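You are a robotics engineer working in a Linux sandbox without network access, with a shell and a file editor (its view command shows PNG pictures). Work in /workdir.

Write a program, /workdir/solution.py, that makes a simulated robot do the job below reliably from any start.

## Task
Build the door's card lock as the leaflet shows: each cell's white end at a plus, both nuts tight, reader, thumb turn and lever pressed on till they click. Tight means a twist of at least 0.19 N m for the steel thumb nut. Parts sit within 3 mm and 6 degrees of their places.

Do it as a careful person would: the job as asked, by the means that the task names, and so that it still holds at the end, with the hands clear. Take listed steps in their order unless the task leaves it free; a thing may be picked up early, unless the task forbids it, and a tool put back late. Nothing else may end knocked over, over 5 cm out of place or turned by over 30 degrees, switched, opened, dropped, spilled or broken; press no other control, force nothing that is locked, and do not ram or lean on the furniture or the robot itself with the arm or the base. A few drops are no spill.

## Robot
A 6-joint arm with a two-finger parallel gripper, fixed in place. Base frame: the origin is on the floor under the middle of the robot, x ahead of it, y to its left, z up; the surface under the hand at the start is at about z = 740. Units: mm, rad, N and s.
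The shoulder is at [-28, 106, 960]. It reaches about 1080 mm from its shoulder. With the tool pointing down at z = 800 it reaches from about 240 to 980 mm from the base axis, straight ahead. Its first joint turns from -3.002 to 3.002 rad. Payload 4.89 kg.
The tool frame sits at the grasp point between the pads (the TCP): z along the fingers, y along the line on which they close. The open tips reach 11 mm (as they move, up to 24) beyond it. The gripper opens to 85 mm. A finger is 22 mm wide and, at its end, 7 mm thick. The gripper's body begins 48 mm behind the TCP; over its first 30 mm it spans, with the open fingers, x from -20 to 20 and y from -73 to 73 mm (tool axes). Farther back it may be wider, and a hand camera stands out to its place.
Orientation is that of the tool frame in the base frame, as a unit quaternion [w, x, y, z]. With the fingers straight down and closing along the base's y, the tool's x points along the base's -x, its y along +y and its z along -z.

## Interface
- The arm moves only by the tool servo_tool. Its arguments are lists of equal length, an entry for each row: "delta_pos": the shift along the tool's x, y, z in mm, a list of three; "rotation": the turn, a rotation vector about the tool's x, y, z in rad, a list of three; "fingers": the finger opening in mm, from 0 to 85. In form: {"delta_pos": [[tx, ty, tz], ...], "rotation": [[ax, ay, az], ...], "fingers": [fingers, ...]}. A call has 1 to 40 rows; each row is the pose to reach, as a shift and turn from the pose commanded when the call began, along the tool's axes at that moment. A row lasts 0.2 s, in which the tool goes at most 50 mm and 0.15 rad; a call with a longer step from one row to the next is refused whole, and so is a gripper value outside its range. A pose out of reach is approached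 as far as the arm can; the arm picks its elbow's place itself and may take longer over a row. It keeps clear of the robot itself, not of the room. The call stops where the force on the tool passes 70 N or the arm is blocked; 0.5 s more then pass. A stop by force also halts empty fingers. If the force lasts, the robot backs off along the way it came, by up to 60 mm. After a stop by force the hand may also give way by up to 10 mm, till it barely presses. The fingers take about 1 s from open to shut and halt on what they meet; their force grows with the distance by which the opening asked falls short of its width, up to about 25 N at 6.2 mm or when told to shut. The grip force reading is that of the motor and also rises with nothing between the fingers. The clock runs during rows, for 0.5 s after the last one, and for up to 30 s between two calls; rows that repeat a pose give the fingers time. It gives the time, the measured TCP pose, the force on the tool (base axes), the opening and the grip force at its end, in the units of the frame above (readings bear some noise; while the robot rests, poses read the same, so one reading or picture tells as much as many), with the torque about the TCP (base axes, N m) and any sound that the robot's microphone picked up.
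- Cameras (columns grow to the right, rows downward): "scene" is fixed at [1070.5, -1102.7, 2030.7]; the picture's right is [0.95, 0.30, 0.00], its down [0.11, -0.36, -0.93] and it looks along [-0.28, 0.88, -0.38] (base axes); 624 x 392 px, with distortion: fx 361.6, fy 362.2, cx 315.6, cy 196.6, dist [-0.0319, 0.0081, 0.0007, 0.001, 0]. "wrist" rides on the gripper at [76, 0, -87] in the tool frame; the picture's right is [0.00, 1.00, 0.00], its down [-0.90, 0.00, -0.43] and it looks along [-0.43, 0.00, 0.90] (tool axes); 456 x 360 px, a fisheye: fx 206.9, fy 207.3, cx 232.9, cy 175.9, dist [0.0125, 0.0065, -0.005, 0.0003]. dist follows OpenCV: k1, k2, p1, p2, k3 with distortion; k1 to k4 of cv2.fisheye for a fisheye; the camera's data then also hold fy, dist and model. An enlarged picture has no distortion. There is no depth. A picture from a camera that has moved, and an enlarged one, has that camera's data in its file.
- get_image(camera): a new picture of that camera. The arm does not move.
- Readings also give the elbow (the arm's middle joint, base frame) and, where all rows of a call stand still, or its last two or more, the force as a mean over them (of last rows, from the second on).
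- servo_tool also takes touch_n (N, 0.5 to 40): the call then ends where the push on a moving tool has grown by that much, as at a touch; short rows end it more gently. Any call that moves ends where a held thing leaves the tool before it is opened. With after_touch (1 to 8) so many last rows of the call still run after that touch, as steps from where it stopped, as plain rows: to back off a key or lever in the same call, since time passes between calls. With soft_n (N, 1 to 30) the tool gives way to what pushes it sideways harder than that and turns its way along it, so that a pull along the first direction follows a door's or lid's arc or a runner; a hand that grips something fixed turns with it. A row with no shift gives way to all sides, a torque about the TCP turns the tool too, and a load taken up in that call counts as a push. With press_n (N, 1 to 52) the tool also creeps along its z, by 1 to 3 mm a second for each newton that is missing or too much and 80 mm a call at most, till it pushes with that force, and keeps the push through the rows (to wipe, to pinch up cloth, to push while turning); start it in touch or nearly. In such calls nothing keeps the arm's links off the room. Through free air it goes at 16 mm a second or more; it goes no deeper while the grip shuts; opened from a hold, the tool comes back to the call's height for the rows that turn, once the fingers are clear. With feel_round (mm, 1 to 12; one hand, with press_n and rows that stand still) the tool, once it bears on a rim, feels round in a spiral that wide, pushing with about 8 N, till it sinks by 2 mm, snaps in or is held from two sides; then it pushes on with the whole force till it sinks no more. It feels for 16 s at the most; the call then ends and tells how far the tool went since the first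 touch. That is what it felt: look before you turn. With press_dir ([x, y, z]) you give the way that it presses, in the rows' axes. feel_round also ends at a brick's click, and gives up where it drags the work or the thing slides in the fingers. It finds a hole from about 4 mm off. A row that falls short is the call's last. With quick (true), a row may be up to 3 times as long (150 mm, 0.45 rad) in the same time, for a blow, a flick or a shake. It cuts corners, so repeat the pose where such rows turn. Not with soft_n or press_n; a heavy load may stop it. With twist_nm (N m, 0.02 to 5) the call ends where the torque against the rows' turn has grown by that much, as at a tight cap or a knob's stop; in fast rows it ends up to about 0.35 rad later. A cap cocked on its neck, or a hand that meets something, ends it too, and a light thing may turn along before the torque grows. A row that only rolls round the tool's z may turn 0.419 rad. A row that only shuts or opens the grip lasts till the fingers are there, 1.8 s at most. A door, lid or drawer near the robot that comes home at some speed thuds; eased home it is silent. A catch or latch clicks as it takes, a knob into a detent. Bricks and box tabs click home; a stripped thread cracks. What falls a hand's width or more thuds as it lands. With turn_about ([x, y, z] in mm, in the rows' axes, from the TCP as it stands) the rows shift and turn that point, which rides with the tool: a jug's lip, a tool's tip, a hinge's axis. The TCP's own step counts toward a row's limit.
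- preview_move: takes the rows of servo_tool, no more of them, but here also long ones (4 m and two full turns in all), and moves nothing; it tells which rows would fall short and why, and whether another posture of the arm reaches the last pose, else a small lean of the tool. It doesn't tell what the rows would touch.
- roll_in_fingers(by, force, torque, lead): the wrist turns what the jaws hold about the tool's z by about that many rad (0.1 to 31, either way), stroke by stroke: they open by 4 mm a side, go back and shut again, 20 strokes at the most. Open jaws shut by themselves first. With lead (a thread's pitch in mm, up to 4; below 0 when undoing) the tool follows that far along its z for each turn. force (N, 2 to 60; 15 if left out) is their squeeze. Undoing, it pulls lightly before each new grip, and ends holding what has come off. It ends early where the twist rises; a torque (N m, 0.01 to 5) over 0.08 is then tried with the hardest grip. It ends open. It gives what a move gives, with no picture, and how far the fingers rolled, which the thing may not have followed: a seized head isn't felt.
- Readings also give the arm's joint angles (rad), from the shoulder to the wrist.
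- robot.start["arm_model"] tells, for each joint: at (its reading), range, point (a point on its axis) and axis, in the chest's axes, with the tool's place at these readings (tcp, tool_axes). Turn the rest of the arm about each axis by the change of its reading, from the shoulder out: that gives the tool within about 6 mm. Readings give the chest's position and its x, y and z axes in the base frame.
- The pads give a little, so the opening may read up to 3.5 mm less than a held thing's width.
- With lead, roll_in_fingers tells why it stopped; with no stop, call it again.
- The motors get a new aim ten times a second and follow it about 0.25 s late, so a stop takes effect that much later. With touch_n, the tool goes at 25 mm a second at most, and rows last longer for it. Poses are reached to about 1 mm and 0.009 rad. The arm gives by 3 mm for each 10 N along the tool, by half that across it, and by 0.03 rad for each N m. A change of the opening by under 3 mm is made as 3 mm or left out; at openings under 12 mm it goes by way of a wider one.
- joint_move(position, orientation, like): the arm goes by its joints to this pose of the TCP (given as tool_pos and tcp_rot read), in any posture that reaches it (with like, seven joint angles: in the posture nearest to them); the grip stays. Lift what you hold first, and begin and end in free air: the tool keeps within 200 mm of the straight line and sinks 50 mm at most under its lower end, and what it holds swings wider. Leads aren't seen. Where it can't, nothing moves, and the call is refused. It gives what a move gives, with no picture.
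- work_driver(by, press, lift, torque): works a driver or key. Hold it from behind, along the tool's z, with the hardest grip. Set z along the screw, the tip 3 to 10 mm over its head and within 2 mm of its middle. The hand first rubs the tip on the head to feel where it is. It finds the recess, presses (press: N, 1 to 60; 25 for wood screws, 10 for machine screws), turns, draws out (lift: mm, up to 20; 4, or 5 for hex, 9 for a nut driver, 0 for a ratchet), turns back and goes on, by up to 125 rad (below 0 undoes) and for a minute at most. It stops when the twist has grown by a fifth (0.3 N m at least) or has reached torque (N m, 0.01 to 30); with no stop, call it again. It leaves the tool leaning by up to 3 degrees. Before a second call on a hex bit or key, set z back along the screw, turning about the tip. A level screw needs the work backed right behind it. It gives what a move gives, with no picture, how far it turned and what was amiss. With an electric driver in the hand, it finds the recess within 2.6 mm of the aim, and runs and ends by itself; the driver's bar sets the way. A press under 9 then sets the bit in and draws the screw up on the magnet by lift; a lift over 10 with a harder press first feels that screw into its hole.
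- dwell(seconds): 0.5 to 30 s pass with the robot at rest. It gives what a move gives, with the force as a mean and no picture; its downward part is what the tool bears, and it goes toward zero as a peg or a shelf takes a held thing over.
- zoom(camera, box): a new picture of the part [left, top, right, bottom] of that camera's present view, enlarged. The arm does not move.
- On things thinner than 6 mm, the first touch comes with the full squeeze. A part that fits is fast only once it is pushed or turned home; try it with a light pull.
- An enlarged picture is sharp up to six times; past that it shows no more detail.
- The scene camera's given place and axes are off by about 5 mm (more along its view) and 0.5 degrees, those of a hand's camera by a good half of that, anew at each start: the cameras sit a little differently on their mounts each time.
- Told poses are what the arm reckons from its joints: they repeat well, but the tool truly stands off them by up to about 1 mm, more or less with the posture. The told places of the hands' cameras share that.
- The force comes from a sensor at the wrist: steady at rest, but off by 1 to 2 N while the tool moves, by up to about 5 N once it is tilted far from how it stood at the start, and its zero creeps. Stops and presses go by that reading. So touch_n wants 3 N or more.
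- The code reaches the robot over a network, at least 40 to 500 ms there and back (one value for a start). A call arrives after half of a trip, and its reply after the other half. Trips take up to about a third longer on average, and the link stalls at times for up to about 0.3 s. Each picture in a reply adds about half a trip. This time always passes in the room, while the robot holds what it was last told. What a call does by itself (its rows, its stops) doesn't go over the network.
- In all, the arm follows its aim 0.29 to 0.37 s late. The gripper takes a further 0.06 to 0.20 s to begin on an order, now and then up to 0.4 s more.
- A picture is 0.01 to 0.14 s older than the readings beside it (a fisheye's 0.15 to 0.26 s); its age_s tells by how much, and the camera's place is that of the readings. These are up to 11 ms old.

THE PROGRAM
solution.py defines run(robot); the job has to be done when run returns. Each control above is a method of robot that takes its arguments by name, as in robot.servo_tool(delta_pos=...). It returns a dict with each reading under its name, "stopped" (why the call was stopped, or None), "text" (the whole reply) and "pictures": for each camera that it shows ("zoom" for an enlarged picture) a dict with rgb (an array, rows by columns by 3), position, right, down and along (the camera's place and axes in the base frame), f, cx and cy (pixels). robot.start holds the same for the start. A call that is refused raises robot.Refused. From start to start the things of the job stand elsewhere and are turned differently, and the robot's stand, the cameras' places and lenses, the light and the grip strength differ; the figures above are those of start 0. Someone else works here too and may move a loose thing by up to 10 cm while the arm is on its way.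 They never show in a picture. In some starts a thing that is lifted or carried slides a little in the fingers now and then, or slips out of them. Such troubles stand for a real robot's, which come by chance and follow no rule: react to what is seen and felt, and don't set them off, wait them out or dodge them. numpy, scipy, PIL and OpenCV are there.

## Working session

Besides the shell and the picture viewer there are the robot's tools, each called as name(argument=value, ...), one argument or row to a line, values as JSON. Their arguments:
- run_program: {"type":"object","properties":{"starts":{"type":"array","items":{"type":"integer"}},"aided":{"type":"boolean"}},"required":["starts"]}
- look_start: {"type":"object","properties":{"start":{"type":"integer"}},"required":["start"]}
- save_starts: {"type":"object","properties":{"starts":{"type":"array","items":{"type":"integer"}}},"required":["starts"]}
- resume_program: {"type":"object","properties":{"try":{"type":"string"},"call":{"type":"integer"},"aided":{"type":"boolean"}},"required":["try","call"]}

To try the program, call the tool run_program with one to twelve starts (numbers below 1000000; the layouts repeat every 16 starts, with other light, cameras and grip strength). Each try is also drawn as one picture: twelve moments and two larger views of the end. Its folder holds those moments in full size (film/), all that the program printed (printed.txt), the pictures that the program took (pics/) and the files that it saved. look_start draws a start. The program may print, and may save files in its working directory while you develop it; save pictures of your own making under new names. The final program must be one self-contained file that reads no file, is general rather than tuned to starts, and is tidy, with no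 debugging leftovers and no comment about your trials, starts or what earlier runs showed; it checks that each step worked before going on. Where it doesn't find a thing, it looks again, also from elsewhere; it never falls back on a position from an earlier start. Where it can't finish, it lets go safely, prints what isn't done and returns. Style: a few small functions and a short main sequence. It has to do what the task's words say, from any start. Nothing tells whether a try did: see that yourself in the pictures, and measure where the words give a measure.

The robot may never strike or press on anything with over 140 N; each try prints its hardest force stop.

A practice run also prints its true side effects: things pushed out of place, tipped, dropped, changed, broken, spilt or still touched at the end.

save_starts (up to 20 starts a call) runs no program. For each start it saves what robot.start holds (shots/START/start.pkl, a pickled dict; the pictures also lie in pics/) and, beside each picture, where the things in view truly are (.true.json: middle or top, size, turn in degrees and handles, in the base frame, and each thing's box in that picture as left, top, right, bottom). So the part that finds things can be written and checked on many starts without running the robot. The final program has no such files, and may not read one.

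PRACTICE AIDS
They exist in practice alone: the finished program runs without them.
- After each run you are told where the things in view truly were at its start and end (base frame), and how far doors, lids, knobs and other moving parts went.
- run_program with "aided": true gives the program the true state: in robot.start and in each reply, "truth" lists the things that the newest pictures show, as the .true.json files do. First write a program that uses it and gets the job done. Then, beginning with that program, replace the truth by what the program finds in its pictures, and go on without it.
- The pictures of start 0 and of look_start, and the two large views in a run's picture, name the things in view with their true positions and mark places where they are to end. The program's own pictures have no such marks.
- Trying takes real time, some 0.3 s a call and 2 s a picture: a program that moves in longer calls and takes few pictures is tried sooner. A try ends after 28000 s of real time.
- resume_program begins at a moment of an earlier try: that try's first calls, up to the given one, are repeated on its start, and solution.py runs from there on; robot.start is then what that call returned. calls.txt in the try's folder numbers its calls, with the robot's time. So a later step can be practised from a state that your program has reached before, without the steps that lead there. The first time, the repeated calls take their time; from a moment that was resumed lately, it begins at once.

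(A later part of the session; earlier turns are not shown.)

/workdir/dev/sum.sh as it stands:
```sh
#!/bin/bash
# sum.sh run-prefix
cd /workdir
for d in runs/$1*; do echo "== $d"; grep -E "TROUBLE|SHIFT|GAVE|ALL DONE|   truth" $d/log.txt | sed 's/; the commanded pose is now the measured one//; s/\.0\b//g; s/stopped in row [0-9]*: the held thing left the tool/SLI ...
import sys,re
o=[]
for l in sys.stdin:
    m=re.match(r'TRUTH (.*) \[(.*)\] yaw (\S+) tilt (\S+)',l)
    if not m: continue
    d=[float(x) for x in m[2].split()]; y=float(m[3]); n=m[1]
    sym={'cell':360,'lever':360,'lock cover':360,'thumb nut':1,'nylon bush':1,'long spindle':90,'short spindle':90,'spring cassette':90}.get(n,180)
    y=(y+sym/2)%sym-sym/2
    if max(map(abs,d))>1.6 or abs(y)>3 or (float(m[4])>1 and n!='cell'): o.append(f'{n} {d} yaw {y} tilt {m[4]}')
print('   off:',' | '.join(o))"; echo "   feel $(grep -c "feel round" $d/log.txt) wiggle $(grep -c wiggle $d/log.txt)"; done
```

run_program(
  starts=[2,14,32,33,36,37,42,43,44,41],
  aided=true,
)

```text
start 2: the program ran to its end; ended at 1551 s after 450 calls; force stops 0; side effects: none; picture: runs/034_start2/film.png
truly, at the start (base frame, mm): spring cassette middle [649.0, 207.0, 746.0], turned -5.0 degrees; clutch motor middle [987.0, 373.0, 750.0], turned 24.0 degrees; circuit board middle [341.0, 695.0, 746.0], turned 122.0 degrees; cell holder middle [421.0, 528.0, 745.0], turned 118.0 degrees; green cell middle [494.0, 600.0, 747.0], turned -26.0 degrees; green cell middle [564.0, 682.0, 747.0], turned -141.0 degrees; lock cover middle [479.0, 332.0, 754.0], turned -46.0 degrees; nylon bush middle [740.0, 227.0, 744.0], turned -11.0 degrees; steel thumb nut middle [460.0, 446.0, 747.0], turned 150.0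 degrees; steel thumb nut middle [581.0, 436.0, 747.0], turned -99.0 degrees; card reader middle [776.0, 121.0, 747.0], turned 14.0 degrees; thumb turn middle [638.0, 329.0, 754.0], turned 69.0 degrees; lever handle middle [898.0, 252.0, 791.0], turned -43.0 degrees; zero button middle [202.0, 682.0, 751.0], turned -32.0 degrees; red service button middle [244.0, 725.0, 751.0], turned -43.0 degrees; one button middle [163.0, 721.0, 751.0], turned -49.0 degrees
truly, at the end (base frame, mm): lock cover middle [676.0, 478.0, 795.0], turned -45.0 degrees; nylon bush middle [715.0, 438.0, 813.0], turned -52.0 degrees; steel thumb nut middle [572.0, 581.0, 816.0], turned 154.0 degrees; steel thumb nut middle [779.0, 374.0, 816.0], turned -138.0 degrees; card reader middle [611.0, 543.0, 813.0], turned -45.0 degrees; thumb turn middle [750.0, 402.0, 823.0], turned -45.0 degrees; lever handle middle [679.0, 402.0, 839.0], turned -45.0 degrees; leaflet middle [817.0, 630.0, 873.0], turned -44.0 degrees; spindle block middle [873.0, 289.0, 767.0], turned -43.0 degrees; cell rest middle [484.0, 682.0, 744.0], turned -45.0 degrees

start 14: the program ran to its end; ended at 1579 s after 441 calls; force stops 0; side effects: none; picture: runs/034_start14/film.png
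truly, at the start (base frame, mm): long spindle middle [853.0, 316.0, 783.0], turned -40.0 degrees; spring cassette middle [766.0, 173.0, 746.0], turned 63.0 degrees; clutch motor middle [877.0, 126.0, 750.0], turned 113.0 degrees; circuit board middle [466.0, 640.0, 746.0], turned -18.0 degrees; cell holder middle [374.0, 562.0, 745.0], turned 0.0 degrees; green cell middle [625.0, 838.0, 747.0], turned 11.0 degrees; green cell middle [508.0, 730.0, 751.0], turned 45.0 degrees; green cell middle [511.0, 566.0, 747.0], turned -41.0 degrees; green cell middle [634.0, 751.0, 747.0], turned 25.0 degrees; lock cover middle [536.0, 371.0, 754.0], turned -46.0 degrees; nylon bush middle [673.0, 206.0, 744.0], turned 135.0 degrees; steel thumb nut middle [487.0, 516.0, 747.0], turned -54.0 degrees; steel thumb nut middle [551.0, 479.0, 747.0], turned 66.0 degrees; card reader middle [806.0, 57.0, 747.0], turned 173.0 degrees; thumb turn middle [668.0, 369.0, 754.0], turned -114.0 degrees; lever handle middle [887.0, 220.0, 791.0], turned -40.0 degrees
truly, at the end (base frame, mm): lock cover middle [710.0, 513.0, 795.0], turned -45.0 degrees; nylon bush middle [751.0, 473.0, 813.0], turned 98.0 degrees; steel thumb nut middle [607.0, 616.0, 816.0], turned -49.0 degrees; steel thumb nut middle [814.0, 409.0, 816.0], turned 72.0 degrees; card reader middle [645.0, 578.0, 813.0], turned 135.0 degrees; thumb turn middle [786.0, 438.0, 823.0], turned 135.0 degrees; lever handle middle [714.0, 437.0, 839.0], turned -45.0 degrees; leaflet middle [892.0, 643.0, 873.0], turned -45.0 degrees; spindle block middle [860.0, 256.0, 767.0], turned -40.0 degrees; cell rest middle [520.0, 718.0, 744.0], turned -45.0 degrees

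start 32: the program ran to its end; ended at 1731 s after 494 calls; force stops 0; side effects: none; picture: runs/034_start32/film.png
truly, at the start (base frame, mm): long spindle middle [839.0, 435.0, 783.0], turned -40.0 degrees; spring cassette middle [783.0, 263.0, 746.0], turned -88.0 degrees; clutch motor middle [646.0, 400.0, 750.0], turned -65.0 degrees; circuit board middle [236.0, 605.0, 746.0], turned -135.0 degrees; cell holder middle [282.0, 666.0, 745.0], turned 112.0 degrees; green cell middle [358.0, 904.0, 747.0], turned 16.0 degrees; green cell middle [354.0, 809.0, 747.0], turned 123.0 degrees; lock cover middle [437.0, 435.0, 754.0], turned -43.0 degrees; nylon bush middle [497.0, 591.0, 744.0], turned 138.0 degrees; steel thumb nut middle [506.0, 524.0, 747.0], turned -12.0 degrees; card reader middle [698.0, 182.0, 747.0], turned -118.0 degrees; thumb turn middle [544.0, 440.0, 754.0], turned 69.0 degrees; lever handle middle [875.0, 339.0, 791.0], turned -40.0 degrees; zero button middle [166.0, 788.0, 751.0], turned -32.0 degrees; one button middle [127.0, 827.0, 751.0], turned -49.0 degrees; red service button middle [209.0, 831.0, 751.0], turned -43.0 degrees
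truly, at the end (base frame, mm): lock cover middle [640.0, 584.0, 795.0], turned -45.0 degrees; nylon bush middle [679.0, 544.0, 813.0], turned 128.0 degrees; steel thumb nut middle [537.0, 687.0, 816.0], turned 4.0 degrees; steel thumb nut middle [743.0, 480.0, 816.0], turned 13.0 degrees; card reader middle [574.0, 649.0, 813.0], turned 135.0 degrees; thumb turn middle [715.0, 508.0, 823.0], turned -45.0 degrees; lever handle middle [643.0, 508.0, 839.0], turned -45.0 degrees; leaflet middle [819.0, 691.0, 873.0], turned -42.0 degrees; spindle block middle [848.0, 375.0, 767.0], turned -40.0 degrees; cell rest middle [454.0, 795.0, 744.0], turned -45.0 degrees
clutch motor: the clutch motor is not where it was

start 33: the program ran to its end; ended at 1928 s after 541 calls; force stops 0; side effects: none; picture: runs/034_start33/film.png
truly, at the start (base frame, mm): long spindle middle [893.0, -210.0, 783.0], turned -97.0 degrees; short spindle middle [888.0, -253.0, 777.0], turned -97.0 degrees; spring cassette middle [981.0, -301.0, 746.0], turned -25.0 degrees; clutch motor middle [595.0, -348.0, 750.0], turned -160.0 degrees; circuit board middle [618.0, 245.0, 746.0], turned 126.0 degrees; cell holder middle [747.0, 248.0, 745.0], turned -137.0 degrees; green cell middle [951.0, 381.0, 747.0], turned -80.0 degrees; green cell middle [931.0, 261.0, 747.0], turned -95.0 degrees; lock cover middle [636.0, -83.0, 754.0], turned -94.0 degrees; steel thumb nut middle [719.0, 31.0, 747.0], turned -166.0 degrees; card reader middle [687.0, -332.0, 747.0], turned -126.0 degrees; thumb turn middle [735.0, -79.0, 754.0], turned -95.0 degrees; lever handle middle [832.0, -292.0, 791.0], turned -97.0 degrees; zero button middle [675.0, 490.0, 751.0], turned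 -77.0 degrees; one button middle [675.0, 545.0, 751.0], turned -94.0 degrees; five button middle [675.0, 600.0, 751.0], turned -100.0 degrees
truly, at the end (base frame, mm): lock cover middle [865.0, 11.0, 795.0], turned -90.0 degrees; nylon bush middle [865.0, -46.0, 813.0], turned 39.0 degrees; steel thumb nut middle [865.0, -136.0, 816.0], turned 91.0 degrees; steel thumb nut middle [865.0, 156.0, 816.0], turned -123.0 degrees; card reader middle [865.0, 103.0, 813.0], turned 90.0 degrees; thumb turn middle [865.0, -96.0, 823.0], turned -90.0 degrees; lever handle middle [814.0, -46.0, 839.0], turned -90.0 degrees; leaflet middle [1082.0, -9.0, 873.0], turned -89.0 degrees; spindle block middle [846.0, -250.0, 767.0], turned -97.0 degrees; cell rest middle [862.0, 311.0, 744.0], turned -103.0 degrees
spring cassette: the spring cassette is not where it was
cell holder: stopped in row 4: the held thing left the tool; the commanded pose is now the measured one
cell holder: stopped in row 13: the held thing left the tool; the commanded pose is now the measured one
cell: stopped in row 13: the held thing left the tool; the commanded pose is now the measured one

start 36: the program ran to its end; ended at 1581 s after 453 calls; force stops 0; side effects: none; picture: runs/034_start36/film.png
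truly, at the start (base frame, mm): long spindle middle [875.0, 405.0, 783.0], turned -38.0 degrees; spring cassette middle [623.0, 446.0, 746.0], turned 161.0 degrees; clutch motor middle [799.0, 259.0, 750.0], turned -82.0 degrees; circuit board middle [381.0, 574.0, 746.0], turned 116.0 degrees; cell holder middle [280.0, 631.0, 745.0], turned 136.0 degrees; green cell middle [422.0, 860.0, 747.0], turned 163.0 degrees; green cell middle [571.0, 874.0, 747.0], turned 148.0 degrees; green cell middle [494.0, 685.0, 751.0], turned 156.0 degrees; green cell middle [526.0, 770.0, 747.0], turned -114.0 degrees; lock cover middle [532.0, 412.0, 754.0], turned -44.0 degrees; nylon bush middle [545.0, 281.0, 744.0], turned -169.0 degrees; steel thumb nut middle [477.0, 569.0, 747.0], turned 51.0 degrees; steel thumb nut middle [518.0, 539.0, 747.0], turned 14.0 degrees; card reader middle [708.0, 199.0, 747.0], turned 49.0 degrees; thumb turn middle [722.0, 342.0, 754.0], turned 143.0 degrees; lever handle middle [913.0, 310.0, 791.0], turned -38.0 degrees
truly, at the end (base frame, mm): lock cover middle [675.0, 549.0, 795.0], turned -45.0 degrees; nylon bush middle [715.0, 508.0, 813.0], turned 147.0 degrees; steel thumb nut middle [572.0, 651.0, 816.0], turned 73.0 degrees; steel thumb nut middle [779.0, 445.0, 816.0], turned 45.0 degrees; card reader middle [610.0, 614.0, 813.0], turned -45.0 degrees; thumb turn middle [750.0, 473.0, 823.0], turned 135.0 degrees; lever handle middle [679.0, 472.0, 839.0], turned -45.0 degrees; leaflet middle [823.0, 696.0, 873.0], turned -45.0 degrees; spindle block middle [885.0, 345.0, 767.0], turned -38.0 degrees; cell rest middle [449.0, 722.0, 744.0], turned -42.0 degrees
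cell: stopped in row 13: the held thing left the tool; the commanded pose is now the measured one

start 37: the program ran to its end; ended at 1758 s after 467 calls; force stops 0; side effects: none; picture: runs/034_start37/film.png
truly, at the start (base frame, mm): long spindle middle [845.0, 419.0, 783.0], turned -41.0 degrees; clutch motor middle [692.0, 363.0, 750.0], turned 65.0 degrees; circuit board middle [472.0, 623.0, 746.0], turned 40.0 degrees; cell holder middle [581.0, 849.0, 745.0], turned 74.0 degrees; green cell middle [436.0, 903.0, 747.0], turned 139.0 degrees; green cell middle [472.0, 765.0, 751.0], turned 45.0 degrees; green cell middle [385.0, 606.0, 747.0], turned -105.0 degrees; lock cover middle [498.0, 404.0, 754.0], turned -45.0 degrees; nylon bush middle [799.0, 252.0, 744.0], turned -48.0 degrees; steel thumb nut middle [530.0, 549.0, 747.0], turned -90.0 degrees; steel thumb nut middle [673.0, 443.0, 747.0], turned 32.0 degrees; card reader middle [736.0, 170.0, 747.0], turned 6.0 degrees; thumb turn middle [632.0, 395.0, 754.0], turned -89.0 degrees; lever handle middle [880.0, 323.0, 791.0], turned -41.0 degrees
truly, at the end (base frame, mm): lock cover middle [676.0, 548.0, 795.0], turned -45.0 degrees; nylon bush middle [715.0, 509.0, 813.0], turned -88.0 degrees; steel thumb nut middle [779.0, 445.0, 816.0], turned -108.0 degrees; steel thumb nut middle [572.0, 651.0, 816.0], turned -22.0 degrees; card reader middle [611.0, 613.0, 813.0], turned -45.0 degrees; thumb turn middle [750.0, 473.0, 823.0], turned 135.0 degrees; lever handle middle [679.0, 472.0, 839.0], turned -45.0 degrees; leaflet middle [813.0, 678.0, 873.0], turned -47.0 degrees; spindle block middle [853.0, 359.0, 767.0], turned -40.0 degrees; cell rest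 middle [484.0, 753.0, 744.0], turned -45.0 degrees

start 42: the program ran to its end; ended at 1571 s after 459 calls; force stops 0; side effects: none; picture: runs/034_start42/film.png
truly, at the start (base frame, mm): spring cassette middle [594.0, 339.0, 746.0], turned -20.0 degrees; circuit board middle [205.0, 621.0, 746.0], turned -102.0 degrees; cell holder middle [231.0, 739.0, 745.0], turned 97.0 degrees; green cell middle [369.0, 678.0, 747.0], turned -101.0 degrees; green cell middle [422.0, 870.0, 747.0], turned -116.0 degrees; green cell middle [502.0, 706.0, 747.0], turned 37.0 degrees; lock cover middle [368.0, 437.0, 754.0], turned 130.0 degrees; nylon bush middle [462.0, 464.0, 744.0], turned 52.0 degrees; steel thumb nut middle [360.0, 582.0, 747.0], turned 174.0 degrees; steel thumb nut middle [465.0, 544.0, 747.0], turned 98.0 degrees; card reader middle [697.0, 274.0, 747.0], turned -32.0 degrees; thumb turn middle [553.0, 427.0, 754.0], turned 48.0 degrees; lever handle middle [833.0, 337.0, 791.0], turned -35.0 degrees; zero button middle [131.0, 753.0, 751.0], turned -32.0 degrees; one button middle [92.0, 792.0, 751.0], turned -49.0 degrees; red service button middle [173.0, 795.0, 751.0], turned -43.0 degrees
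truly, at the end (base frame, mm): lock cover middle [605.0, 548.0, 795.0], turned -45.0 degrees; nylon bush middle [644.0, 508.0, 813.0], turned 45.0 degrees; steel thumb nut middle [501.0, 651.0, 816.0], turned -126.0 degrees; steel thumb nut middle [708.0, 445.0, 816.0], turned 9.0 degrees; card reader middle [540.0, 613.0, 813.0], turned -45.0 degrees; thumb turn middle [680.0, 473.0, 823.0], turned -45.0 degrees; lever handle middle [608.0, 472.0, 839.0], turned -45.0 degrees; leaflet middle [752.0, 696.0, 873.0], turned -45.0 degrees; spindle block middle [803.0, 370.0, 767.0], turned -35.0 degrees; cell rest middle [414.0, 753.0, 744.0], turned -45.0 degrees

start 43: the program ran to its end; ended at 1337 s after 411 calls; force stops 0; side effects: none; picture: runs/034_start43/film.png
truly, at the start (base frame, mm): long spindle middle [905.0, 332.0, 783.0], turned -40.0 degrees; spring cassette middle [713.0, 271.0, 746.0], turned -2.0 degrees; clutch motor middle [644.0, 139.0, 750.0], turned 61.0 degrees; circuit board middle [266.0, 623.0, 746.0], turned 1.0 degrees; cell holder middle [410.0, 559.0, 745.0], turned -48.0 degrees; green cell middle [417.0, 776.0, 747.0], turned -82.0 degrees; green cell middle [495.0, 770.0, 747.0], turned 70.0 degrees; green cell middle [529.0, 744.0, 747.0], turned 139.0 degrees; green cell middle [506.0, 619.0, 751.0], turned 44.0 degrees; lock cover middle [530.0, 332.0, 754.0], turned -44.0 degrees; nylon bush middle [528.0, 228.0, 744.0], turned -7.0 degrees; steel thumb nut middle [538.0, 484.0, 747.0], turned -126.0 degrees; steel thumb nut middle [591.0, 403.0, 747.0], turned -71.0 degrees; card reader middle [776.0, 134.0, 747.0], turned 31.0 degrees; thumb turn middle [637.0, 335.0, 754.0], turned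 97.0 degrees; lever handle middle [940.0, 235.0, 791.0], turned -40.0 degrees
truly, at the end (base frame, mm): lock cover middle [676.0, 477.0, 795.0], turned -45.0 degrees; nylon bush middle [715.0, 438.0, 813.0], turned -52.0 degrees; steel thumb nut middle [779.0, 374.0, 816.0], turned -160.0 degrees; steel thumb nut middle [572.0, 581.0, 816.0], turned -69.0 degrees; card reader middle [611.0, 542.0, 813.0], turned -45.0 degrees; thumb turn middle [750.0, 402.0, 823.0], turned 135.0 degrees; lever handle middle [679.0, 402.0, 839.0], turned -45.0 degrees; leaflet middle [827.0, 611.0, 873.0], turned -47.0 degrees; spindle block middle [913.0, 271.0, 767.0], turned -40.0 degrees; cell rest middle [467.0, 658.0, 744.0], turned -46.0 degrees

start 44: the program ran to its end; ended at 1746 s after 470 calls; force stops 1, the hardest at 71 N; side effects: none; picture: runs/034_start44/film.png
truly, at the start (base frame, mm): long spindle middle [902.0, 411.0, 783.0], turned -43.0 degrees; spring cassette middle [851.0, 245.0, 746.0], turned -51.0 degrees; clutch motor middle [769.0, 212.0, 750.0], turned 154.0 degrees; circuit board middle [369.0, 578.0, 746.0], turned 122.0 degrees; cell holder middle [298.0, 677.0, 745.0], turned 109.0 degrees; green cell middle [401.0, 845.0, 747.0], turned -61.0 degrees; green cell middle [471.0, 812.0, 747.0], turned -130.0 degrees; green cell middle [461.0, 706.0, 751.0], turned 45.0 degrees; green cell middle [521.0, 716.0, 749.0], turned 39.0 degrees; lock cover middle [536.0, 302.0, 754.0], turned -48.0 degrees; nylon bush middle [630.0, 341.0, 744.0], turned -82.0 degrees; steel thumb nut middle [510.0, 443.0, 747.0], turned -12.0 degrees; steel thumb nut middle [564.0, 386.0, 747.0], turned 169.0 degrees; card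 reader middle [701.0, 96.0, 747.0], turned -41.0 degrees; thumb turn middle [684.0, 287.0, 754.0], turned -87.0 degrees; lever handle middle [932.0, 313.0, 791.0], turned -43.0 degrees
truly, at the end (base frame, mm): lock cover middle [640.0, 513.0, 795.0], turned -45.0 degrees; nylon bush middle [680.0, 473.0, 813.0], turned -125.0 degrees; steel thumb nut middle [743.0, 409.0, 816.0], turned 22.0 degrees; steel thumb nut middle [537.0, 616.0, 816.0], turned -157.0 degrees; card reader middle [575.0, 578.0, 813.0], turned -45.0 degrees; thumb turn middle [715.0, 438.0, 823.0], turned -45.0 degrees; lever handle middle [644.0, 437.0, 839.0], turned -45.0 degrees; leaflet middle [783.0, 662.0, 873.0], turned -44.0 degrees; spindle block middle [907.0, 351.0, 767.0], turned -43.0 degrees; cell rest middle [449.0, 718.0, 744.0], turned -45.0 degrees
lever: the lever does not click

start 41: the program ran to its end; ended at 1606 s after 433 calls; force stops 0; side effects: none; picture: runs/034_start41/film.png
truly, at the start (base frame, mm): long spindle middle [891.0, 345.0, 783.0], turned -47.0 degrees; spring cassette middle [775.0, 223.0, 746.0], turned 112.0 degrees; clutch motor middle [930.0, 163.0, 750.0], turned 60.0 degrees; circuit board middle [302.0, 640.0, 746.0], turned -28.0 degrees; cell holder middle [432.0, 545.0, 745.0], turned 35.0 degrees; green cell middle [345.0, 709.0, 747.0], turned 112.0 degrees; green cell middle [537.0, 778.0, 747.0], turned 29.0 degrees; green cell middle [402.0, 658.0, 747.0], turned -25.0 degrees; green cell middle [459.0, 601.0, 747.0], turned 103.0 degrees; lock cover middle [498.0, 324.0, 754.0], turned -39.0 degrees; nylon bush middle [665.0, 104.0, 744.0], turned -35.0 degrees; steel thumb nut middle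 [484.0, 460.0, 747.0], turned 121.0 degrees; steel thumb nut middle [610.0, 363.0, 747.0], turned 76.0 degrees; card reader middle [810.0, 127.0, 747.0], turned 77.0 degrees; thumb turn middle [693.0, 280.0, 754.0], turned 130.0 degrees; lever handle middle [915.0, 245.0, 791.0], turned -47.0 degrees
truly, at the end (base frame, mm): lock cover middle [675.0, 478.0, 795.0], turned -45.0 degrees; nylon bush middle [715.0, 438.0, 813.0], turned -83.0 degrees; steel thumb nut middle [779.0, 374.0, 816.0], turned 132.0 degrees; steel thumb nut middle [572.0, 581.0, 816.0], turned 104.0 degrees; card reader middle [610.0, 542.0, 813.0], turned -45.0 degrees; thumb turn middle [750.0, 402.0, 823.0], turned 135.0 degrees; lever handle middle [679.0, 402.0, 839.0], turned -45.0 degrees; leaflet middle [819.0, 631.0, 873.0], turned -46.0 degrees; spindle block middle [892.0, 284.0, 767.0], turned -47.0 degrees; cell rest middle [484.0, 682.0, 744.0], turned -45.0 degrees
```

```bash
cd /workdir; dev/sum.sh 034; grep -v resid runs/034_start44/log.txt | tail -42 | cut -c1-220
```

```text
== runs/034_start14

SHIFT cell [-267.81 -143.53  -50.01]
SHIFT cell [-262.6   -83.43  -50.01]
ALL DONE 1571.10 439

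   off: 
   feel 0 wiggle 1
== runs/034_start2

SHIFT clutch motor [ 248.15 -195.32  -49.93]
SHIFT cell [-215.74  -93.17  -50.05]
ALL DONE 1543.40 448

   off: 
   feel 1 wiggle 4
== runs/034_start32

TROUBLE the clutch motor is not where it was call 85 truth [([88, -100, -40], -25, 0)]
SHIFT cell [-200.45 -146.24  -50.07]
SHIFT cell [-261.42 -168.74  -50.08]
SHIFT cell [-200.45 -146.24  -50.07]
ALL DONE 1723.70 492

   off: 
   feel 0 wiggle 3
== runs/034_start33

SHIFT spring cassette [ 197.54 -131.02  -50.  ]
TROUBLE the spring cassette is not where it was call 117 truth [([256, -174, -44], 227, 0)]
TROUBLE SLIP call 160 truth [([-169, -120, -36], 255, 14)]
TROUBLE SLIP call 177 truth [([-147, -121, -35], 237, 13)]
SHIFT cell [-190.21 -168.71  -50.  ]
SHIFT cell [-127.72 -196.63  -50.  ]
TROUBLE SLIP call 306 truth [([-83, 1, 3], 91, 27), ([-119, -0, 3], 90, 9), ([-227, 91, -43], -80, 13), ([-101, -0, 3], 270, 3)]
SHIFT cell [-127.72 -196.63  -50.  ]
SHIFT nylon bush [ -74.48 -124.06  -50.  ]
ALL DONE 1920.00 539

   off: 
   feel 0 wiggle 0
== runs/034_start36

TROUBLE SLIP call 193 truth [([-357, 22, -43], 192, 1), ([-304, 156, -43], 193, 0), ([-225, -32, -39], 201, 9), ([-65, -1, 3], -90, 
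SHIFT cell [-246.7  -173.05  -49.95]
ALL DONE 1573.90 451

   off: 
   feel 0 wiggle 2
== runs/034_start37

SHIFT spring cassette [ 226.82 -172.12  -50.07]
SHIFT cell holder [ 140.32 -121.12  -50.05]
SHIFT cell [-174.37 -133.5   -50.02]
ALL DONE 1749.80 465

   off: cell [-0.4, 1.8, 0.7] yaw 0.0 tilt 49
   feel 0 wiggle 2
== runs/034_start41

SHIFT clutch motor [ 300.06 -211.49  -50.  ]
ALL DONE 1598.40 431

   off: 
   feel 0 wiggle 5
== runs/034_start42

SHIFT clutch motor [-119.74 -155.45  -50.07]
SHIFT cell [-259.29  -96.54  -50.12]
SHIFT cell [-258.61  -76.14  -50.12]
ALL DONE 1564.10 457

   off: 
   feel 0 wiggle 1
== runs/034_start43

ALL DONE 1330.60 409

   off: 
   feel 0 wiggle 0
== runs/034_start44

TROUBLE the lever does not click call 416 truth [([55, -28, 19], 0, 42)]
ALL DONE 1738.70 468

   off: spring cassette [-0.0, -0.1, 0.2] yaw -4.0 tilt 0
   feel 1 wiggle 1
   drift 0.90 [-0.12 -0.26  0.23] -0.02
   height 21.38
   miss [ 0.02  0.2  21.01] [-0.03 -0.26 -0.04] [-0.8, -0.3, 0.8] 1433.90
   miss [-0.06  0.7  21.02] [ 0.28 -0.14  0.02] [-1.2, -0.5, 1.3] 1435.40
   feel round
   miss [-0.16  3.63 15.68] [ 2.11 -0.2  -0.37] [-1.4, -2.1, 7.8] 1453.00
   miss [-0.83  4.05 -1.31] [ 1.41 -0.19  0.68] [0.7, 0.8, 0.5] 1456.10
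   hold 0.33 [ 0.   -0.18  0.01] [0.05 0.   1.57] 18.00
   slid? 0.52 [ 2.44  0.17 -1.23] [2.87 2.15 1.68]
   drift 0.88 [0.07 0.   0.12] -0.02
   height -0.90
   pressed 14 False 7.09 [1.1, 1.8, 13.6]
   pressed 22 False 5.59 [3.3, 4.0, 32.5]
   pressed 30 False 5.19 [-0.2, 2.0, 59.8]
   pressed 36 False 5.89 [-0.9, 0.0, 6.3]
TROUBLE the lever does not click call 416
CHECKPOINT trouble416 call 416
   truth [([55.0, -28.0, 19.0], 0, 42)]
examine lever 0.14 [649.73 419.66 786.15] door [ 72.36 -59.21  -3.66] tilt 90.93
leads [array([-50., -54., -40.]), array([-14., -58., -38.])]
examine lever 0.10 [576.3  500.91 798.11] door [-37.02 -53.81   8.32] tilt 170.70
examine lever 0.50 [649.51 442.63 825.39] door [ 55.95 -43.14  35.58] tilt 137.54
examine lever 0.49 [660.46 453.99 808.76] door [ 55.64 -27.36  18.95] tilt 43.18
grasp [ 0.  -0.  40.3] width 24 lean 0.75 then 0.00 rest 0.00 cost 0.00 open 33
pregrasp lever 0.85 [-0.05 -0.05 -0.18] z 87.98 tilt 43.02
   grip 24.00 24 [-1.3, -0.7, 3.5] [-0.39 -0.79  0.42]
   hold 0.86 [-0.19  0.08 -0.05] [-0.01  0.01  0.64] 24.00
   hold 0.82 [ 0.1  -0.02  0.1 ] [ 0.05 -0.06  0.03] 24.00
   drift 0.89 [ 0.04  0.01 -0.01] -0.01
   miss [ 0.24 -0.27 20.87] [-0.03 -0.14 -0.16] [0.4, 0.5, -0.8] 1712.10
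   miss [ 0.28 -0.28  1.67] [-0.14 -0.1  -0.16] [-0.4, 1.0, 0.4] 1716.20
   hold 0.83 [0.03 0.01 0.06] [ 0.02 -0.08 -0.01] 24.00
   drift 0.87 [-0.15 -0.1   0.09] -0.01
   height 1.67
   pressed 14 True -1.12 [0.1, 0.4, 0.9]
   drift 0.89 [-0.03  0.16  0.1 ] -0.00
   verify lever 0.85 [0.09 0.11 0.03] [ 0.38 -0.05  0.18] 0.11 
TRUTH lever [ 0.1 -0.   0.7] yaw 0 tilt 0
cpu 447.96 4542.17
CHECKPOINT 17 call 468
ALL DONE 1738.70 468
CHECKPOINT end call 470
```

```bash
cd /workdir; grep -v resid runs/034_start44/log.txt | tail -60 | head -22 | cut -c1-220; grep -E "^(39[0-9]|40[0-9]|41[0-9]) " runs/034_start44/texts.txt | cut -c1-330
```

```text
   drift 0.94 [-0.08 -0.27 -0.32] 0.04
   verify thumb turn 0.77 [-0.16 -0.19  0.48] [-0.37  0.06 -0.43] 0.59 
TRUTH thumb turn [-0.5 -0.   0.3] yaw 0 tilt 0
cpu 233.78 4010.55
CHECKPOINT 16 call 377
inspect lever 0.73 0.79 [-0.05  0.02 -0.01]
grasp [24.75 -0.   60.35] width 18 lean 0.26 then 0.26 rest 0.00 cost 2.17 open 27
pregrasp lever 0.84 [ 0.02 -1.84  0.05] z 30.00 tilt 0.18
   grip 18.00 18 [-0.6, -1.4, 0.8] [ 0.86 -0.08 -0.52]
   hold 0.77 [-0.16  0.06  0.01] [-0.21 -0.15 -0.14] 18.00
   hold 0.65 [-0.11 -0.22  0.01] [-0.03 -0.14  0.52] 18.00
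   drift 0.89 [-0.1  -0.08  0.18] -0.03
   miss [ 0.05  0.69 22.22] [ 0.16 -0.11 -0.14] [-0.8, -1.0, 3.0] 1414.10
   miss [ 0.07  0.39 21.42] [ 0.3  -0.06 -0.03] [-1.1, -1.1, 0.9] 1415.70
   wiggle
   miss [ 0.15  0.66 21.36] [ 0.36 -0.21 -0.05] [-0.7, -0.9, 0.1] 1423.40
   miss [ 0.27  1.02 21.47] [ 0.52 -0.15  0.  ] [-0.9, -0.9, 1.1] 1424.90
   hold 0.66 [-0.14 -0.04  0.01] [-0.02 -0.14 -0.03] 18.00
   drift 0.90 [-0.12 -0.26  0.23] -0.02
   height 21.38
   miss [ 0.02  0.2  21.01] [-0.03 -0.26 -0.04] [-0.8, -0.3, 0.8] 1433.90
   miss [-0.06  0.7  21.02] [ 0.28 -0.14  0.02] [-1.2, -0.5, 1.3] 1435.40
390 zoom [('camera', 'wrist')] None None None None 
391 servo_tool [] [652.7, 446.2, 896.4] [-0.9, -0.8, -0.1] [0.06, -0.11, 0.0] 18.0 
392 zoom [('camera', 'wrist')] None None None None 
393 servo_tool [] [652.9, 446.3, 891.8] [-0.8, -1.0, 3.0] [0.17, -0.15, 0.04] 18.0 
394 servo_tool [('touch_n', 4)] [652.7, 445.9, 890.9] [-1.1, -1.1, 0.9] [0.08, -0.08, 0.03] 18.0 stopped in row 4: the force on the tool changed by as much as was asked; the commanded pose now lies on the row's line, as far along as the tool got
395 servo_tool [] [652.8, 446.1, 890.8] [-0.7, -0.9, 0.1] [0.11, -0.14, 0.01] 18.0 
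396 servo_tool [('touch_n', 4)] [653.1, 446.1, 890.8] [-0.9, -0.9, 1.1] [0.13, -0.14, 0.01] 18.0 stopped in row 4: the force on the tool changed by as much as was asked; the commanded pose now lies on the row's line, as far along as the tool got
397 zoom [('camera', 'wrist')] None None None None 
398 servo_tool [] [653.2, 446.1, 891.0] [-0.8, -1.0, 0.4] [0.1, -0.12, 0.01] 18.0 
399 servo_tool [] [653.2, 446.1, 891.0] [-0.8, -1.1, 0.6] [0.13, -0.11, 0.01] 18.0 
400 servo_tool [] [651.6, 445.9, 891.1] [-0.3, -0.7, 0.4] [0.04, -0.09, 0.0] 18.0 
401 servo_tool [] [652.6, 446.1, 890.8] [-0.8, -0.3, 0.8] [0.03, -0.11, -0.01] 18.0 
402 servo_tool [('touch_n', 4)] [652.8, 446.2, 890.6] [-1.2, -0.5, 1.3] [0.05, -0.14, 0.0] 18.0 stopped in row 4: the force on the tool changed by as much as was asked; the commanded pose now lies on the row's line, as far along as the tool got
403 servo_tool [('press_n', 9), ('feel_round', 2.5), ('press_dir', [-0.26863691351119334, -0.00547127729509965, 0.9632259723574425])] [653.4, 447.4, 884.0] [-1.4, -2.1, 7.8] [0.32, -0.16, 0.06] 18.0 the tool went since the first touch: [0.3, 1.9, -6.6]
404 servo_tool [('touch_n', 4)] [654.2, 448.1, 867.5] [0.7, 0.8, 0.5] [0.11, -0.21, -0.02] 18.0 stopped in row 11: the force on the tool changed by as much as was asked; the commanded pose now lies on the row's line, as far along as the tool got
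405 zoom [('camera', 'wrist')] None None None None 
406 servo_tool [] [653.3, 447.7, 867.9] [-1.1, -0.5, 0.8] [0.03, -0.12, -0.02] 24.5 
407 servo_tool [] [653.2, 447.3, 913.0] [-1.1, -0.7, 0.1] [0.08, -0.15, 0.0] 24.5 
408 servo_tool [] [653.2, 447.3, 912.9] [-1.4, -0.8, 0.0] [0.08, -0.19, -0.02] 0.0 
409 servo_tool [] [681.2, 475.3, 892.0] [0.0, -0.1, -0.6] [-0.01, -0.01, 0.01] 0.0 
410 servo_tool [('touch_n', 4)] [681.6, 475.9, 891.3] [0.3, 0.4, 0.4] [-0.05, -0.01, 0.01] 0.0 stopped in row 4: the force on the tool changed by as much as was asked; the commanded pose now lies on the row's line, as far along as the tool got
411 servo_tool [('touch_n', 14)] [682.6, 475.6, 890.1] [1.1, 1.8, 13.6] [0.03, -0.02, -0.01] 0.0 
412 servo_tool [('touch_n', 22)] [685.0, 477.7, 888.6] [3.3, 4.0, 32.5] [0.14, -0.08, 0.01] 0.0 
413 servo_tool [('touch_n', 30)] [685.6, 477.4, 888.2] [-0.2, 2.0, 59.8] [0.14, -0.01, 0.02] 0.0 
414 servo_tool [('touch_n', 36)] [686.7, 478.5, 888.9] [-0.9, 0.0, 6.3] [-0.02, -0.02, 0.0] 0.0 stops so far: 1, the hardest at 71 N | stopped in row 10: the force on the tool passed its limit at 71 N (the readings are from after the stop); the commanded pose is now the measured one
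415 servo_tool [] [686.5, 478.7, 927.0] [-0.4, 0.1, -0.6] [-0.03, -0.06, 0.0] 0.0 stops so far: 1, the hardest at 71 N
416 servo_tool [] [686.5, 478.7, 926.9] [-0.4, 0.0, -0.8] [-0.01, -0.07, 0.0] 70.0 stops so far: 1, the hardest at 71 N
417 servo_tool [] [686.5, 478.7, 926.9] [-0.4, 0.0, -0.5] [-0.01, -0.07, 0.02] 76.0 stops so far: 1, the hardest at 71 N
418 servo_tool [] [686.5, 478.4, 971.4] [0.0, 0.1, -0.5] [-0.05, 0.0, -0.02] 76.0 stops so far: 1, the hardest at 71 N
419 servo_tool [] [567.4, 443.5, 1018.9] [0.2, 0.3, -0.1] [-0.05, 0.03, 0.01] 76.0 stops so far: 1, the hardest at 71 N
```

```bash
cd /workdir; cat dev/t24.py; ls runs/034_start44/pics | tail -30; cat dev/rp.py
```

```text
from rp import *
ims=[]
for run,n in [(a.split(':')[0],int(a.split(':')[1])) for a in sys.argv[1:]]:
    b=cp(run,0); n=min(zooms(run),key=lambda z:abs(z-n)); v=view(run,n,b)
    im=np.uint8(255*(v.rgb[::-1,::-1]/255)**0.75).copy(); cv2.putText(im,f'{run[4:]}:{n}',(3,14),0,0.5,(255,255,0),1); ims.append(im)
save('m.png',tile(ims,3))
478_zoom.json
478_zoom.png
480_zoom.json
480_zoom.png
482_zoom.json
482_zoom.png
484_zoom.json
484_zoom.png
487_zoom.json
487_zoom.png
489_zoom.json
489_zoom.png
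491_zoom.json
491_zoom.png
493_zoom.json
493_zoom.png
495_zoom.json
495_zoom.png
497_zoom.json
497_zoom.png
502_zoom.json
502_zoom.png
507_zoom.json
507_zoom.png
509_zoom.json
509_zoom.png
513_zoom.json
513_zoom.png
522_zoom.json
522_zoom.png
"""offline helpers: rebuild views of a run"""
import sys,re,glob,time; sys.path.insert(0,'/workdir/dev')
from lock import *
import lock
from io2 import *
np.set_printoptions(precision=2,suppress=True,linewidth=200)
class R: start={}; Refused=Exception
def quiet(): lock.log=lambda *a:None
def loud(): lock.log=lambda *a:print(*[f"{x:.2f}" if isinstance(x,(float,np.floating)) else x for x in a])
def cp(run,name): return restore(R,f'/workdir/runs/{run}/cp_{name}.pkl')[0]
def calls(run):
    out={};pos=None
    for l in open(f'/workdir/runs/{run}/texts.txt'):
        n,name=l.split()[:2]
        m=re.search(r'\] \[([-\d., ]+)\] \[[-\d., ]+\] \[[-\d., ]+\] ([\d.]+)',l)
        if m: pos=([float(x) for x in m[1].split(',')],float(m[2]))
        out[int(n)]=(name,pos)
    return out
def view(run,n,b,C={}):
    if run not in C: C[run]=calls(run)
    name,(pos,w)=C[run][n]
    f=sorted(glob.glob(f'/workdir/runs/{run}/pics/*_zoom.png'),key=lambda s:int(s.split('/')[-1].split('_')[0]))[zooms(run).index(n)]
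    p=load(f); arm=b.arm
    tool=pose(*pos,turn_of(told_camera(p)@inv(arm.mount)))
    return View(p,tool,tool@arm.mount@arm.mount_error,hand_shape(round(w)).moved(tool))
def zooms(run,a=0,z=10**6): return [n for n,(name,_) in calls(run).items() if name=='zoom' and a<=n<=z]
def dframe(b,p): return apply(inv(b.door.pose),p)
```

```bash
cd /workdir; grep -E "^(37[7-9]|38[0-9]) " runs/034_start44/texts.txt | cut -c1-200; cd dev; OMP_NUM_THREADS=1 python t24.py 034_start44:380 034_start44:383 034_start44:389 034_start44:392 034_start44:397 034_start44:405
```

```text
377 zoom [('camera', 'wrist')] None None None None 
378 servo_tool [] [831.0, 362.0, 911.3] [-0.2, 0.2, -0.9] [-0.05, -0.06, -0.01] 70.5 
379 servo_tool [] [862.7, 340.8, 913.7] [0.4, -0.2, -0.8] [0.02, 0.04, 0.0] 70.5 
380 zoom [('camera', 'wrist')] None None None None 
381 servo_tool [] [881.2, 336.3, 900.7] [-0.3, -0.3, -0.7] [0.02, -0.04, 0.01] 27.5 
382 servo_tool [] [909.5, 329.8, 879.1] [-0.5, -0.5, 0.5] [0.03, -0.07, 0.03] 27.5 
383 servo_tool [] [934.0, 323.3, 860.5] [-1.5, -0.4, 1.0] [0.0, -0.19, -0.02] 27.5 
384 servo_tool [] [941.3, 321.8, 854.5] [-0.6, -0.4, 0.5] [0.02, -0.08, 0.01] 27.5 
385 zoom [('camera', 'wrist')] None None None None 
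386 servo_tool [] [940.0, 320.7, 846.5] [0.1, -0.7, 1.1] [0.05, 0.04, 0.03] 27.5 
387 servo_tool [('touch_n', 5)] [939.9, 320.9, 822.4] [-0.9, -0.8, 0.7] [0.08, -0.14, 0.01] 27.5 
388 servo_tool [] [940.0, 320.8, 822.5] [-0.6, -1.4, 0.8] [0.09, -0.1, 0.01] 18.0 
389 servo_tool [] [940.0, 320.3, 860.8] [-0.7, -1.0, -0.9] [0.12, -0.09, 0.01] 18.0 
```

View /workdir/pics/m.png

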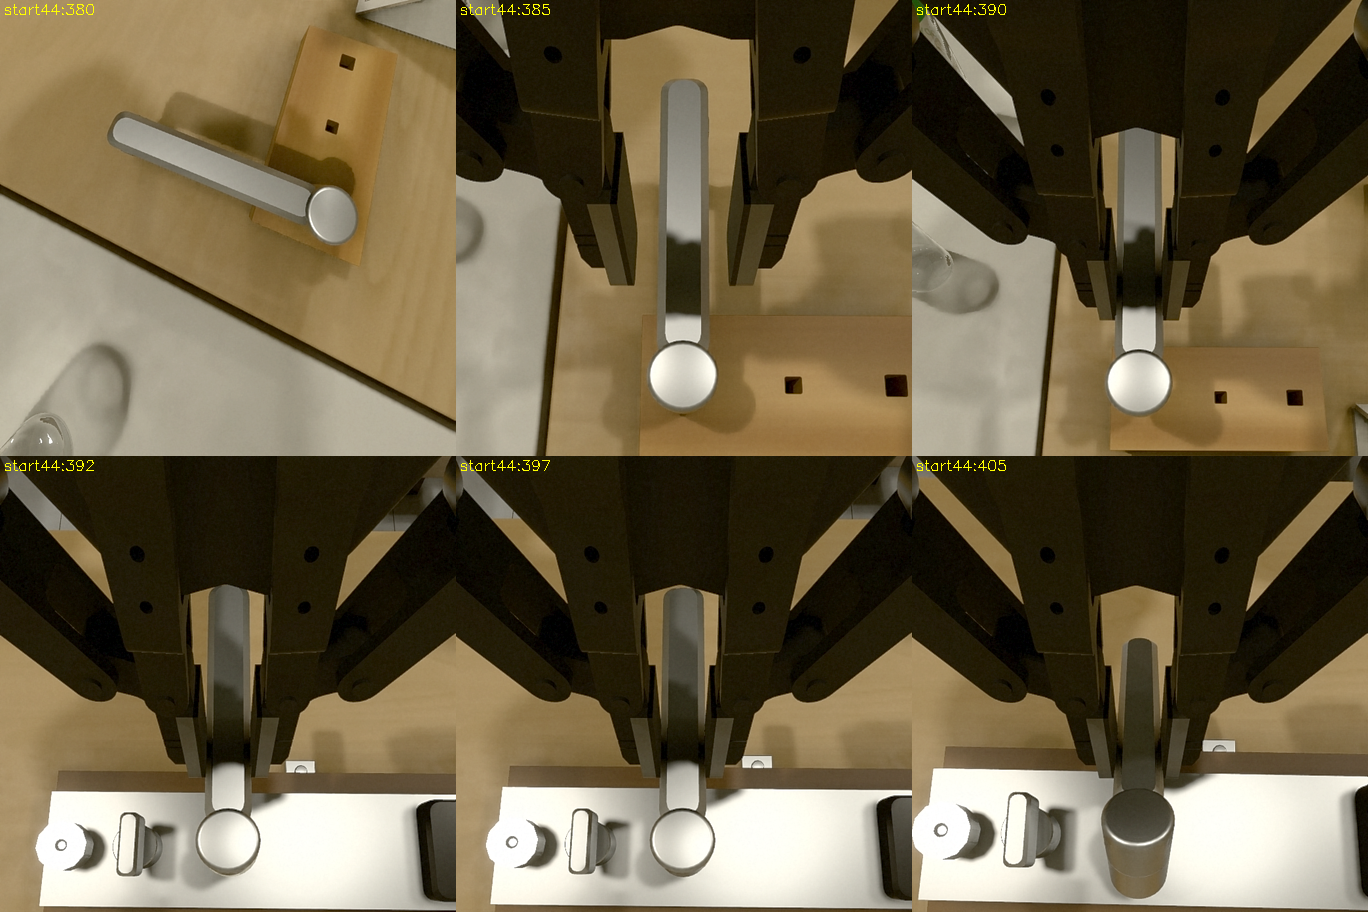

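```bash
cd /workdir; grep -v resid runs/034_start37/log.txt | grep -B14 -A2 "TRUTH cell \[-0.4  1.8" | cut -c1-200; grep -h "TRUTH cell \[" runs/034*/log.txt | awk '{print $3,$4,$5,$6}' | tr -d '[]' | awk '{printf "%s,%s,%s  ", $1,$2,$3} NR%4==0{print ""}'; grep -h -A3 "pressed" runs/034*/log.txt | grep pressed | awk '{print $2,$3}' | sort | uniq -c; grep -h "^grasp" runs/034*/log.txt | grep -E "width (24|18) " | cut -c1-120
```

```text
examine cell 0.73 [452.23 572.   746.4 ] door [-175.03 -140.18  -42.62] tilt 0.43
grasp [-3.    0.   25.94] width 50.20 lean 0.00 then 0.00 rest 0.00 cost 0.60 open 59
pregrasp cell 0.86 [ 0.04  0.08 -0.34] z -0.05 tilt 0.08
   grip 50.40 50.20 [0.4, 0.5, 0.9] [-0.16  0.59 -0.32]
   hold 0.84 [-0.33  0.53 -0.09] [-0.01 -0.11  0.4 ] 50.40
   hold 0.85 [-0.1   0.04 -0.06] [ 0.31 -0.04  0.05] 50.40
   drift 0.67 [ 0.22  0.17 -0.27] -0.06
   miss [ 0.31 -0.55  9.9 ] [-0.05  0.29 -0.2 ] [0.4, 0.7, 0.5] 914.60
   miss [-0.11 -0.88  2.89] [ 0.02  0.44 -0.2 ] [0.3, 0.2, 1.6] 917.20
   hold 0.86 [-0.06  0.06 -0.07] [ 0.2  -0.02  0.14] 50.40
   drift 0.71 [0.33 0.02 0.56] 0.03
   height 2.37
   drift 0.74 [0.42 0.08 0.19] -0.05
   verify cell 0.80 [-0.39 -1.17 -1.35] [ 0.    0.83 -0.55] -0.99 1.51
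TRUTH cell [-0.4  1.8  0.7] yaw 0 tilt 49
cpu 228.90 3571.07
CHECKPOINT 10 call 288
0.7,0.4,0.3  0.3,-0.3,0.3  1.4,0.4,0.3  0.4,0.3,0.3  
0.7,0.7,0.4  -0.3,-0.9,0.4  0.,-1.,0.4  0.4,-1.1,0.4  
0.2,0.2,-0.2  0.5,0.,-0.2  0.9,-0.1,-0.2  -0.1,-0.2,-0.2  
-0.3,-0.4,-0.5  -0.3,-0.4,-0.5  -0.3,0.6,-0.5  -0.3,-0.5,-0.5  
0.1,-0.7,0.1  0.4,-1.3,0.1  0.,0.2,0.1  -0.4,-1.1,0.1  
0.6,-0.2,0.7  0.3,0.5,0.7  -0.8,0.4,0.7  -0.4,1.8,0.7  
-0.9,-0.4,0.  -0.5,-0.5,0.  -0.2,-0.6,0.  -0.5,0.1,0.  
0.7,-0.3,-0.5  1.1,-0.4,-0.5  0.1,-0.4,-0.5  0.5,-0.5,-0.5  
0.3,-0.2,-0.2  -0.1,-0.2,-0.2  0.3,-0.8,-0.2  -0.1,0.6,-0.2  
-0.2,-0.4,-0.1  -0.5,-1.2,-0.1  -0.2,0.2,-0.1  0.2,-1.2,-0.1  
     11 14 False
     20 14 True
      1 22 False
     10 22 True
      1 30 False
      1 36 False
grasp [ 5.52 -0.   41.08] width 24 lean 0.12 then 0.12 rest 0.00 cost 1.20 open 33
grasp [ 5.52 -0.   41.08] width 24 lean 0.12 then 0.12 rest 0.00 cost 1.20 open 33
grasp [11.03  0.   40.76] width 24 lean 0.24 then 0.24 rest 0.00 cost 2.40 open 33
grasp [ 0.  -0.  40.3] width 24 lean 0.00 then 0.00 rest 0.00 cost 0.00 open 33
grasp [30.13 -0.   56.75] width 18 lean 0.13 then 0.13 rest 0.00 cost 1.52 open 27
grasp [11.03  0.   40.76] width 24 lean 0.24 then 0.24 rest 0.00 cost 2.40 open 33
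grasp [ 2.59  0.   26.96] width 24 lean 0.26 then 0.26 rest 0.00 cost 2.16 open 33
grasp [11.03  0.   40.76] width 24 lean 0.24 then 0.24 rest 0.00 cost 2.40 open 33
grasp [10.  -0.  27.3] width 24 lean 0.00 then 0.00 rest 0.00 cost 0.86 open 33
grasp [ 0.  -0.  40.3] width 24 lean 0.00 then 0.00 rest 0.00 cost 0.00 open 33
grasp [-5.18  0.   36.62] width 24 lean 0.26 then 0.26 rest 0.00 cost 2.17 open 33
grasp [24.75 -0.   60.35] width 18 lean 0.26 then 0.26 rest 0.00 cost 2.17 open 27
grasp [ 0.  -0.  40.3] width 24 lean 0.75 then 0.00 rest 0.00 cost 0.00 open 33
```

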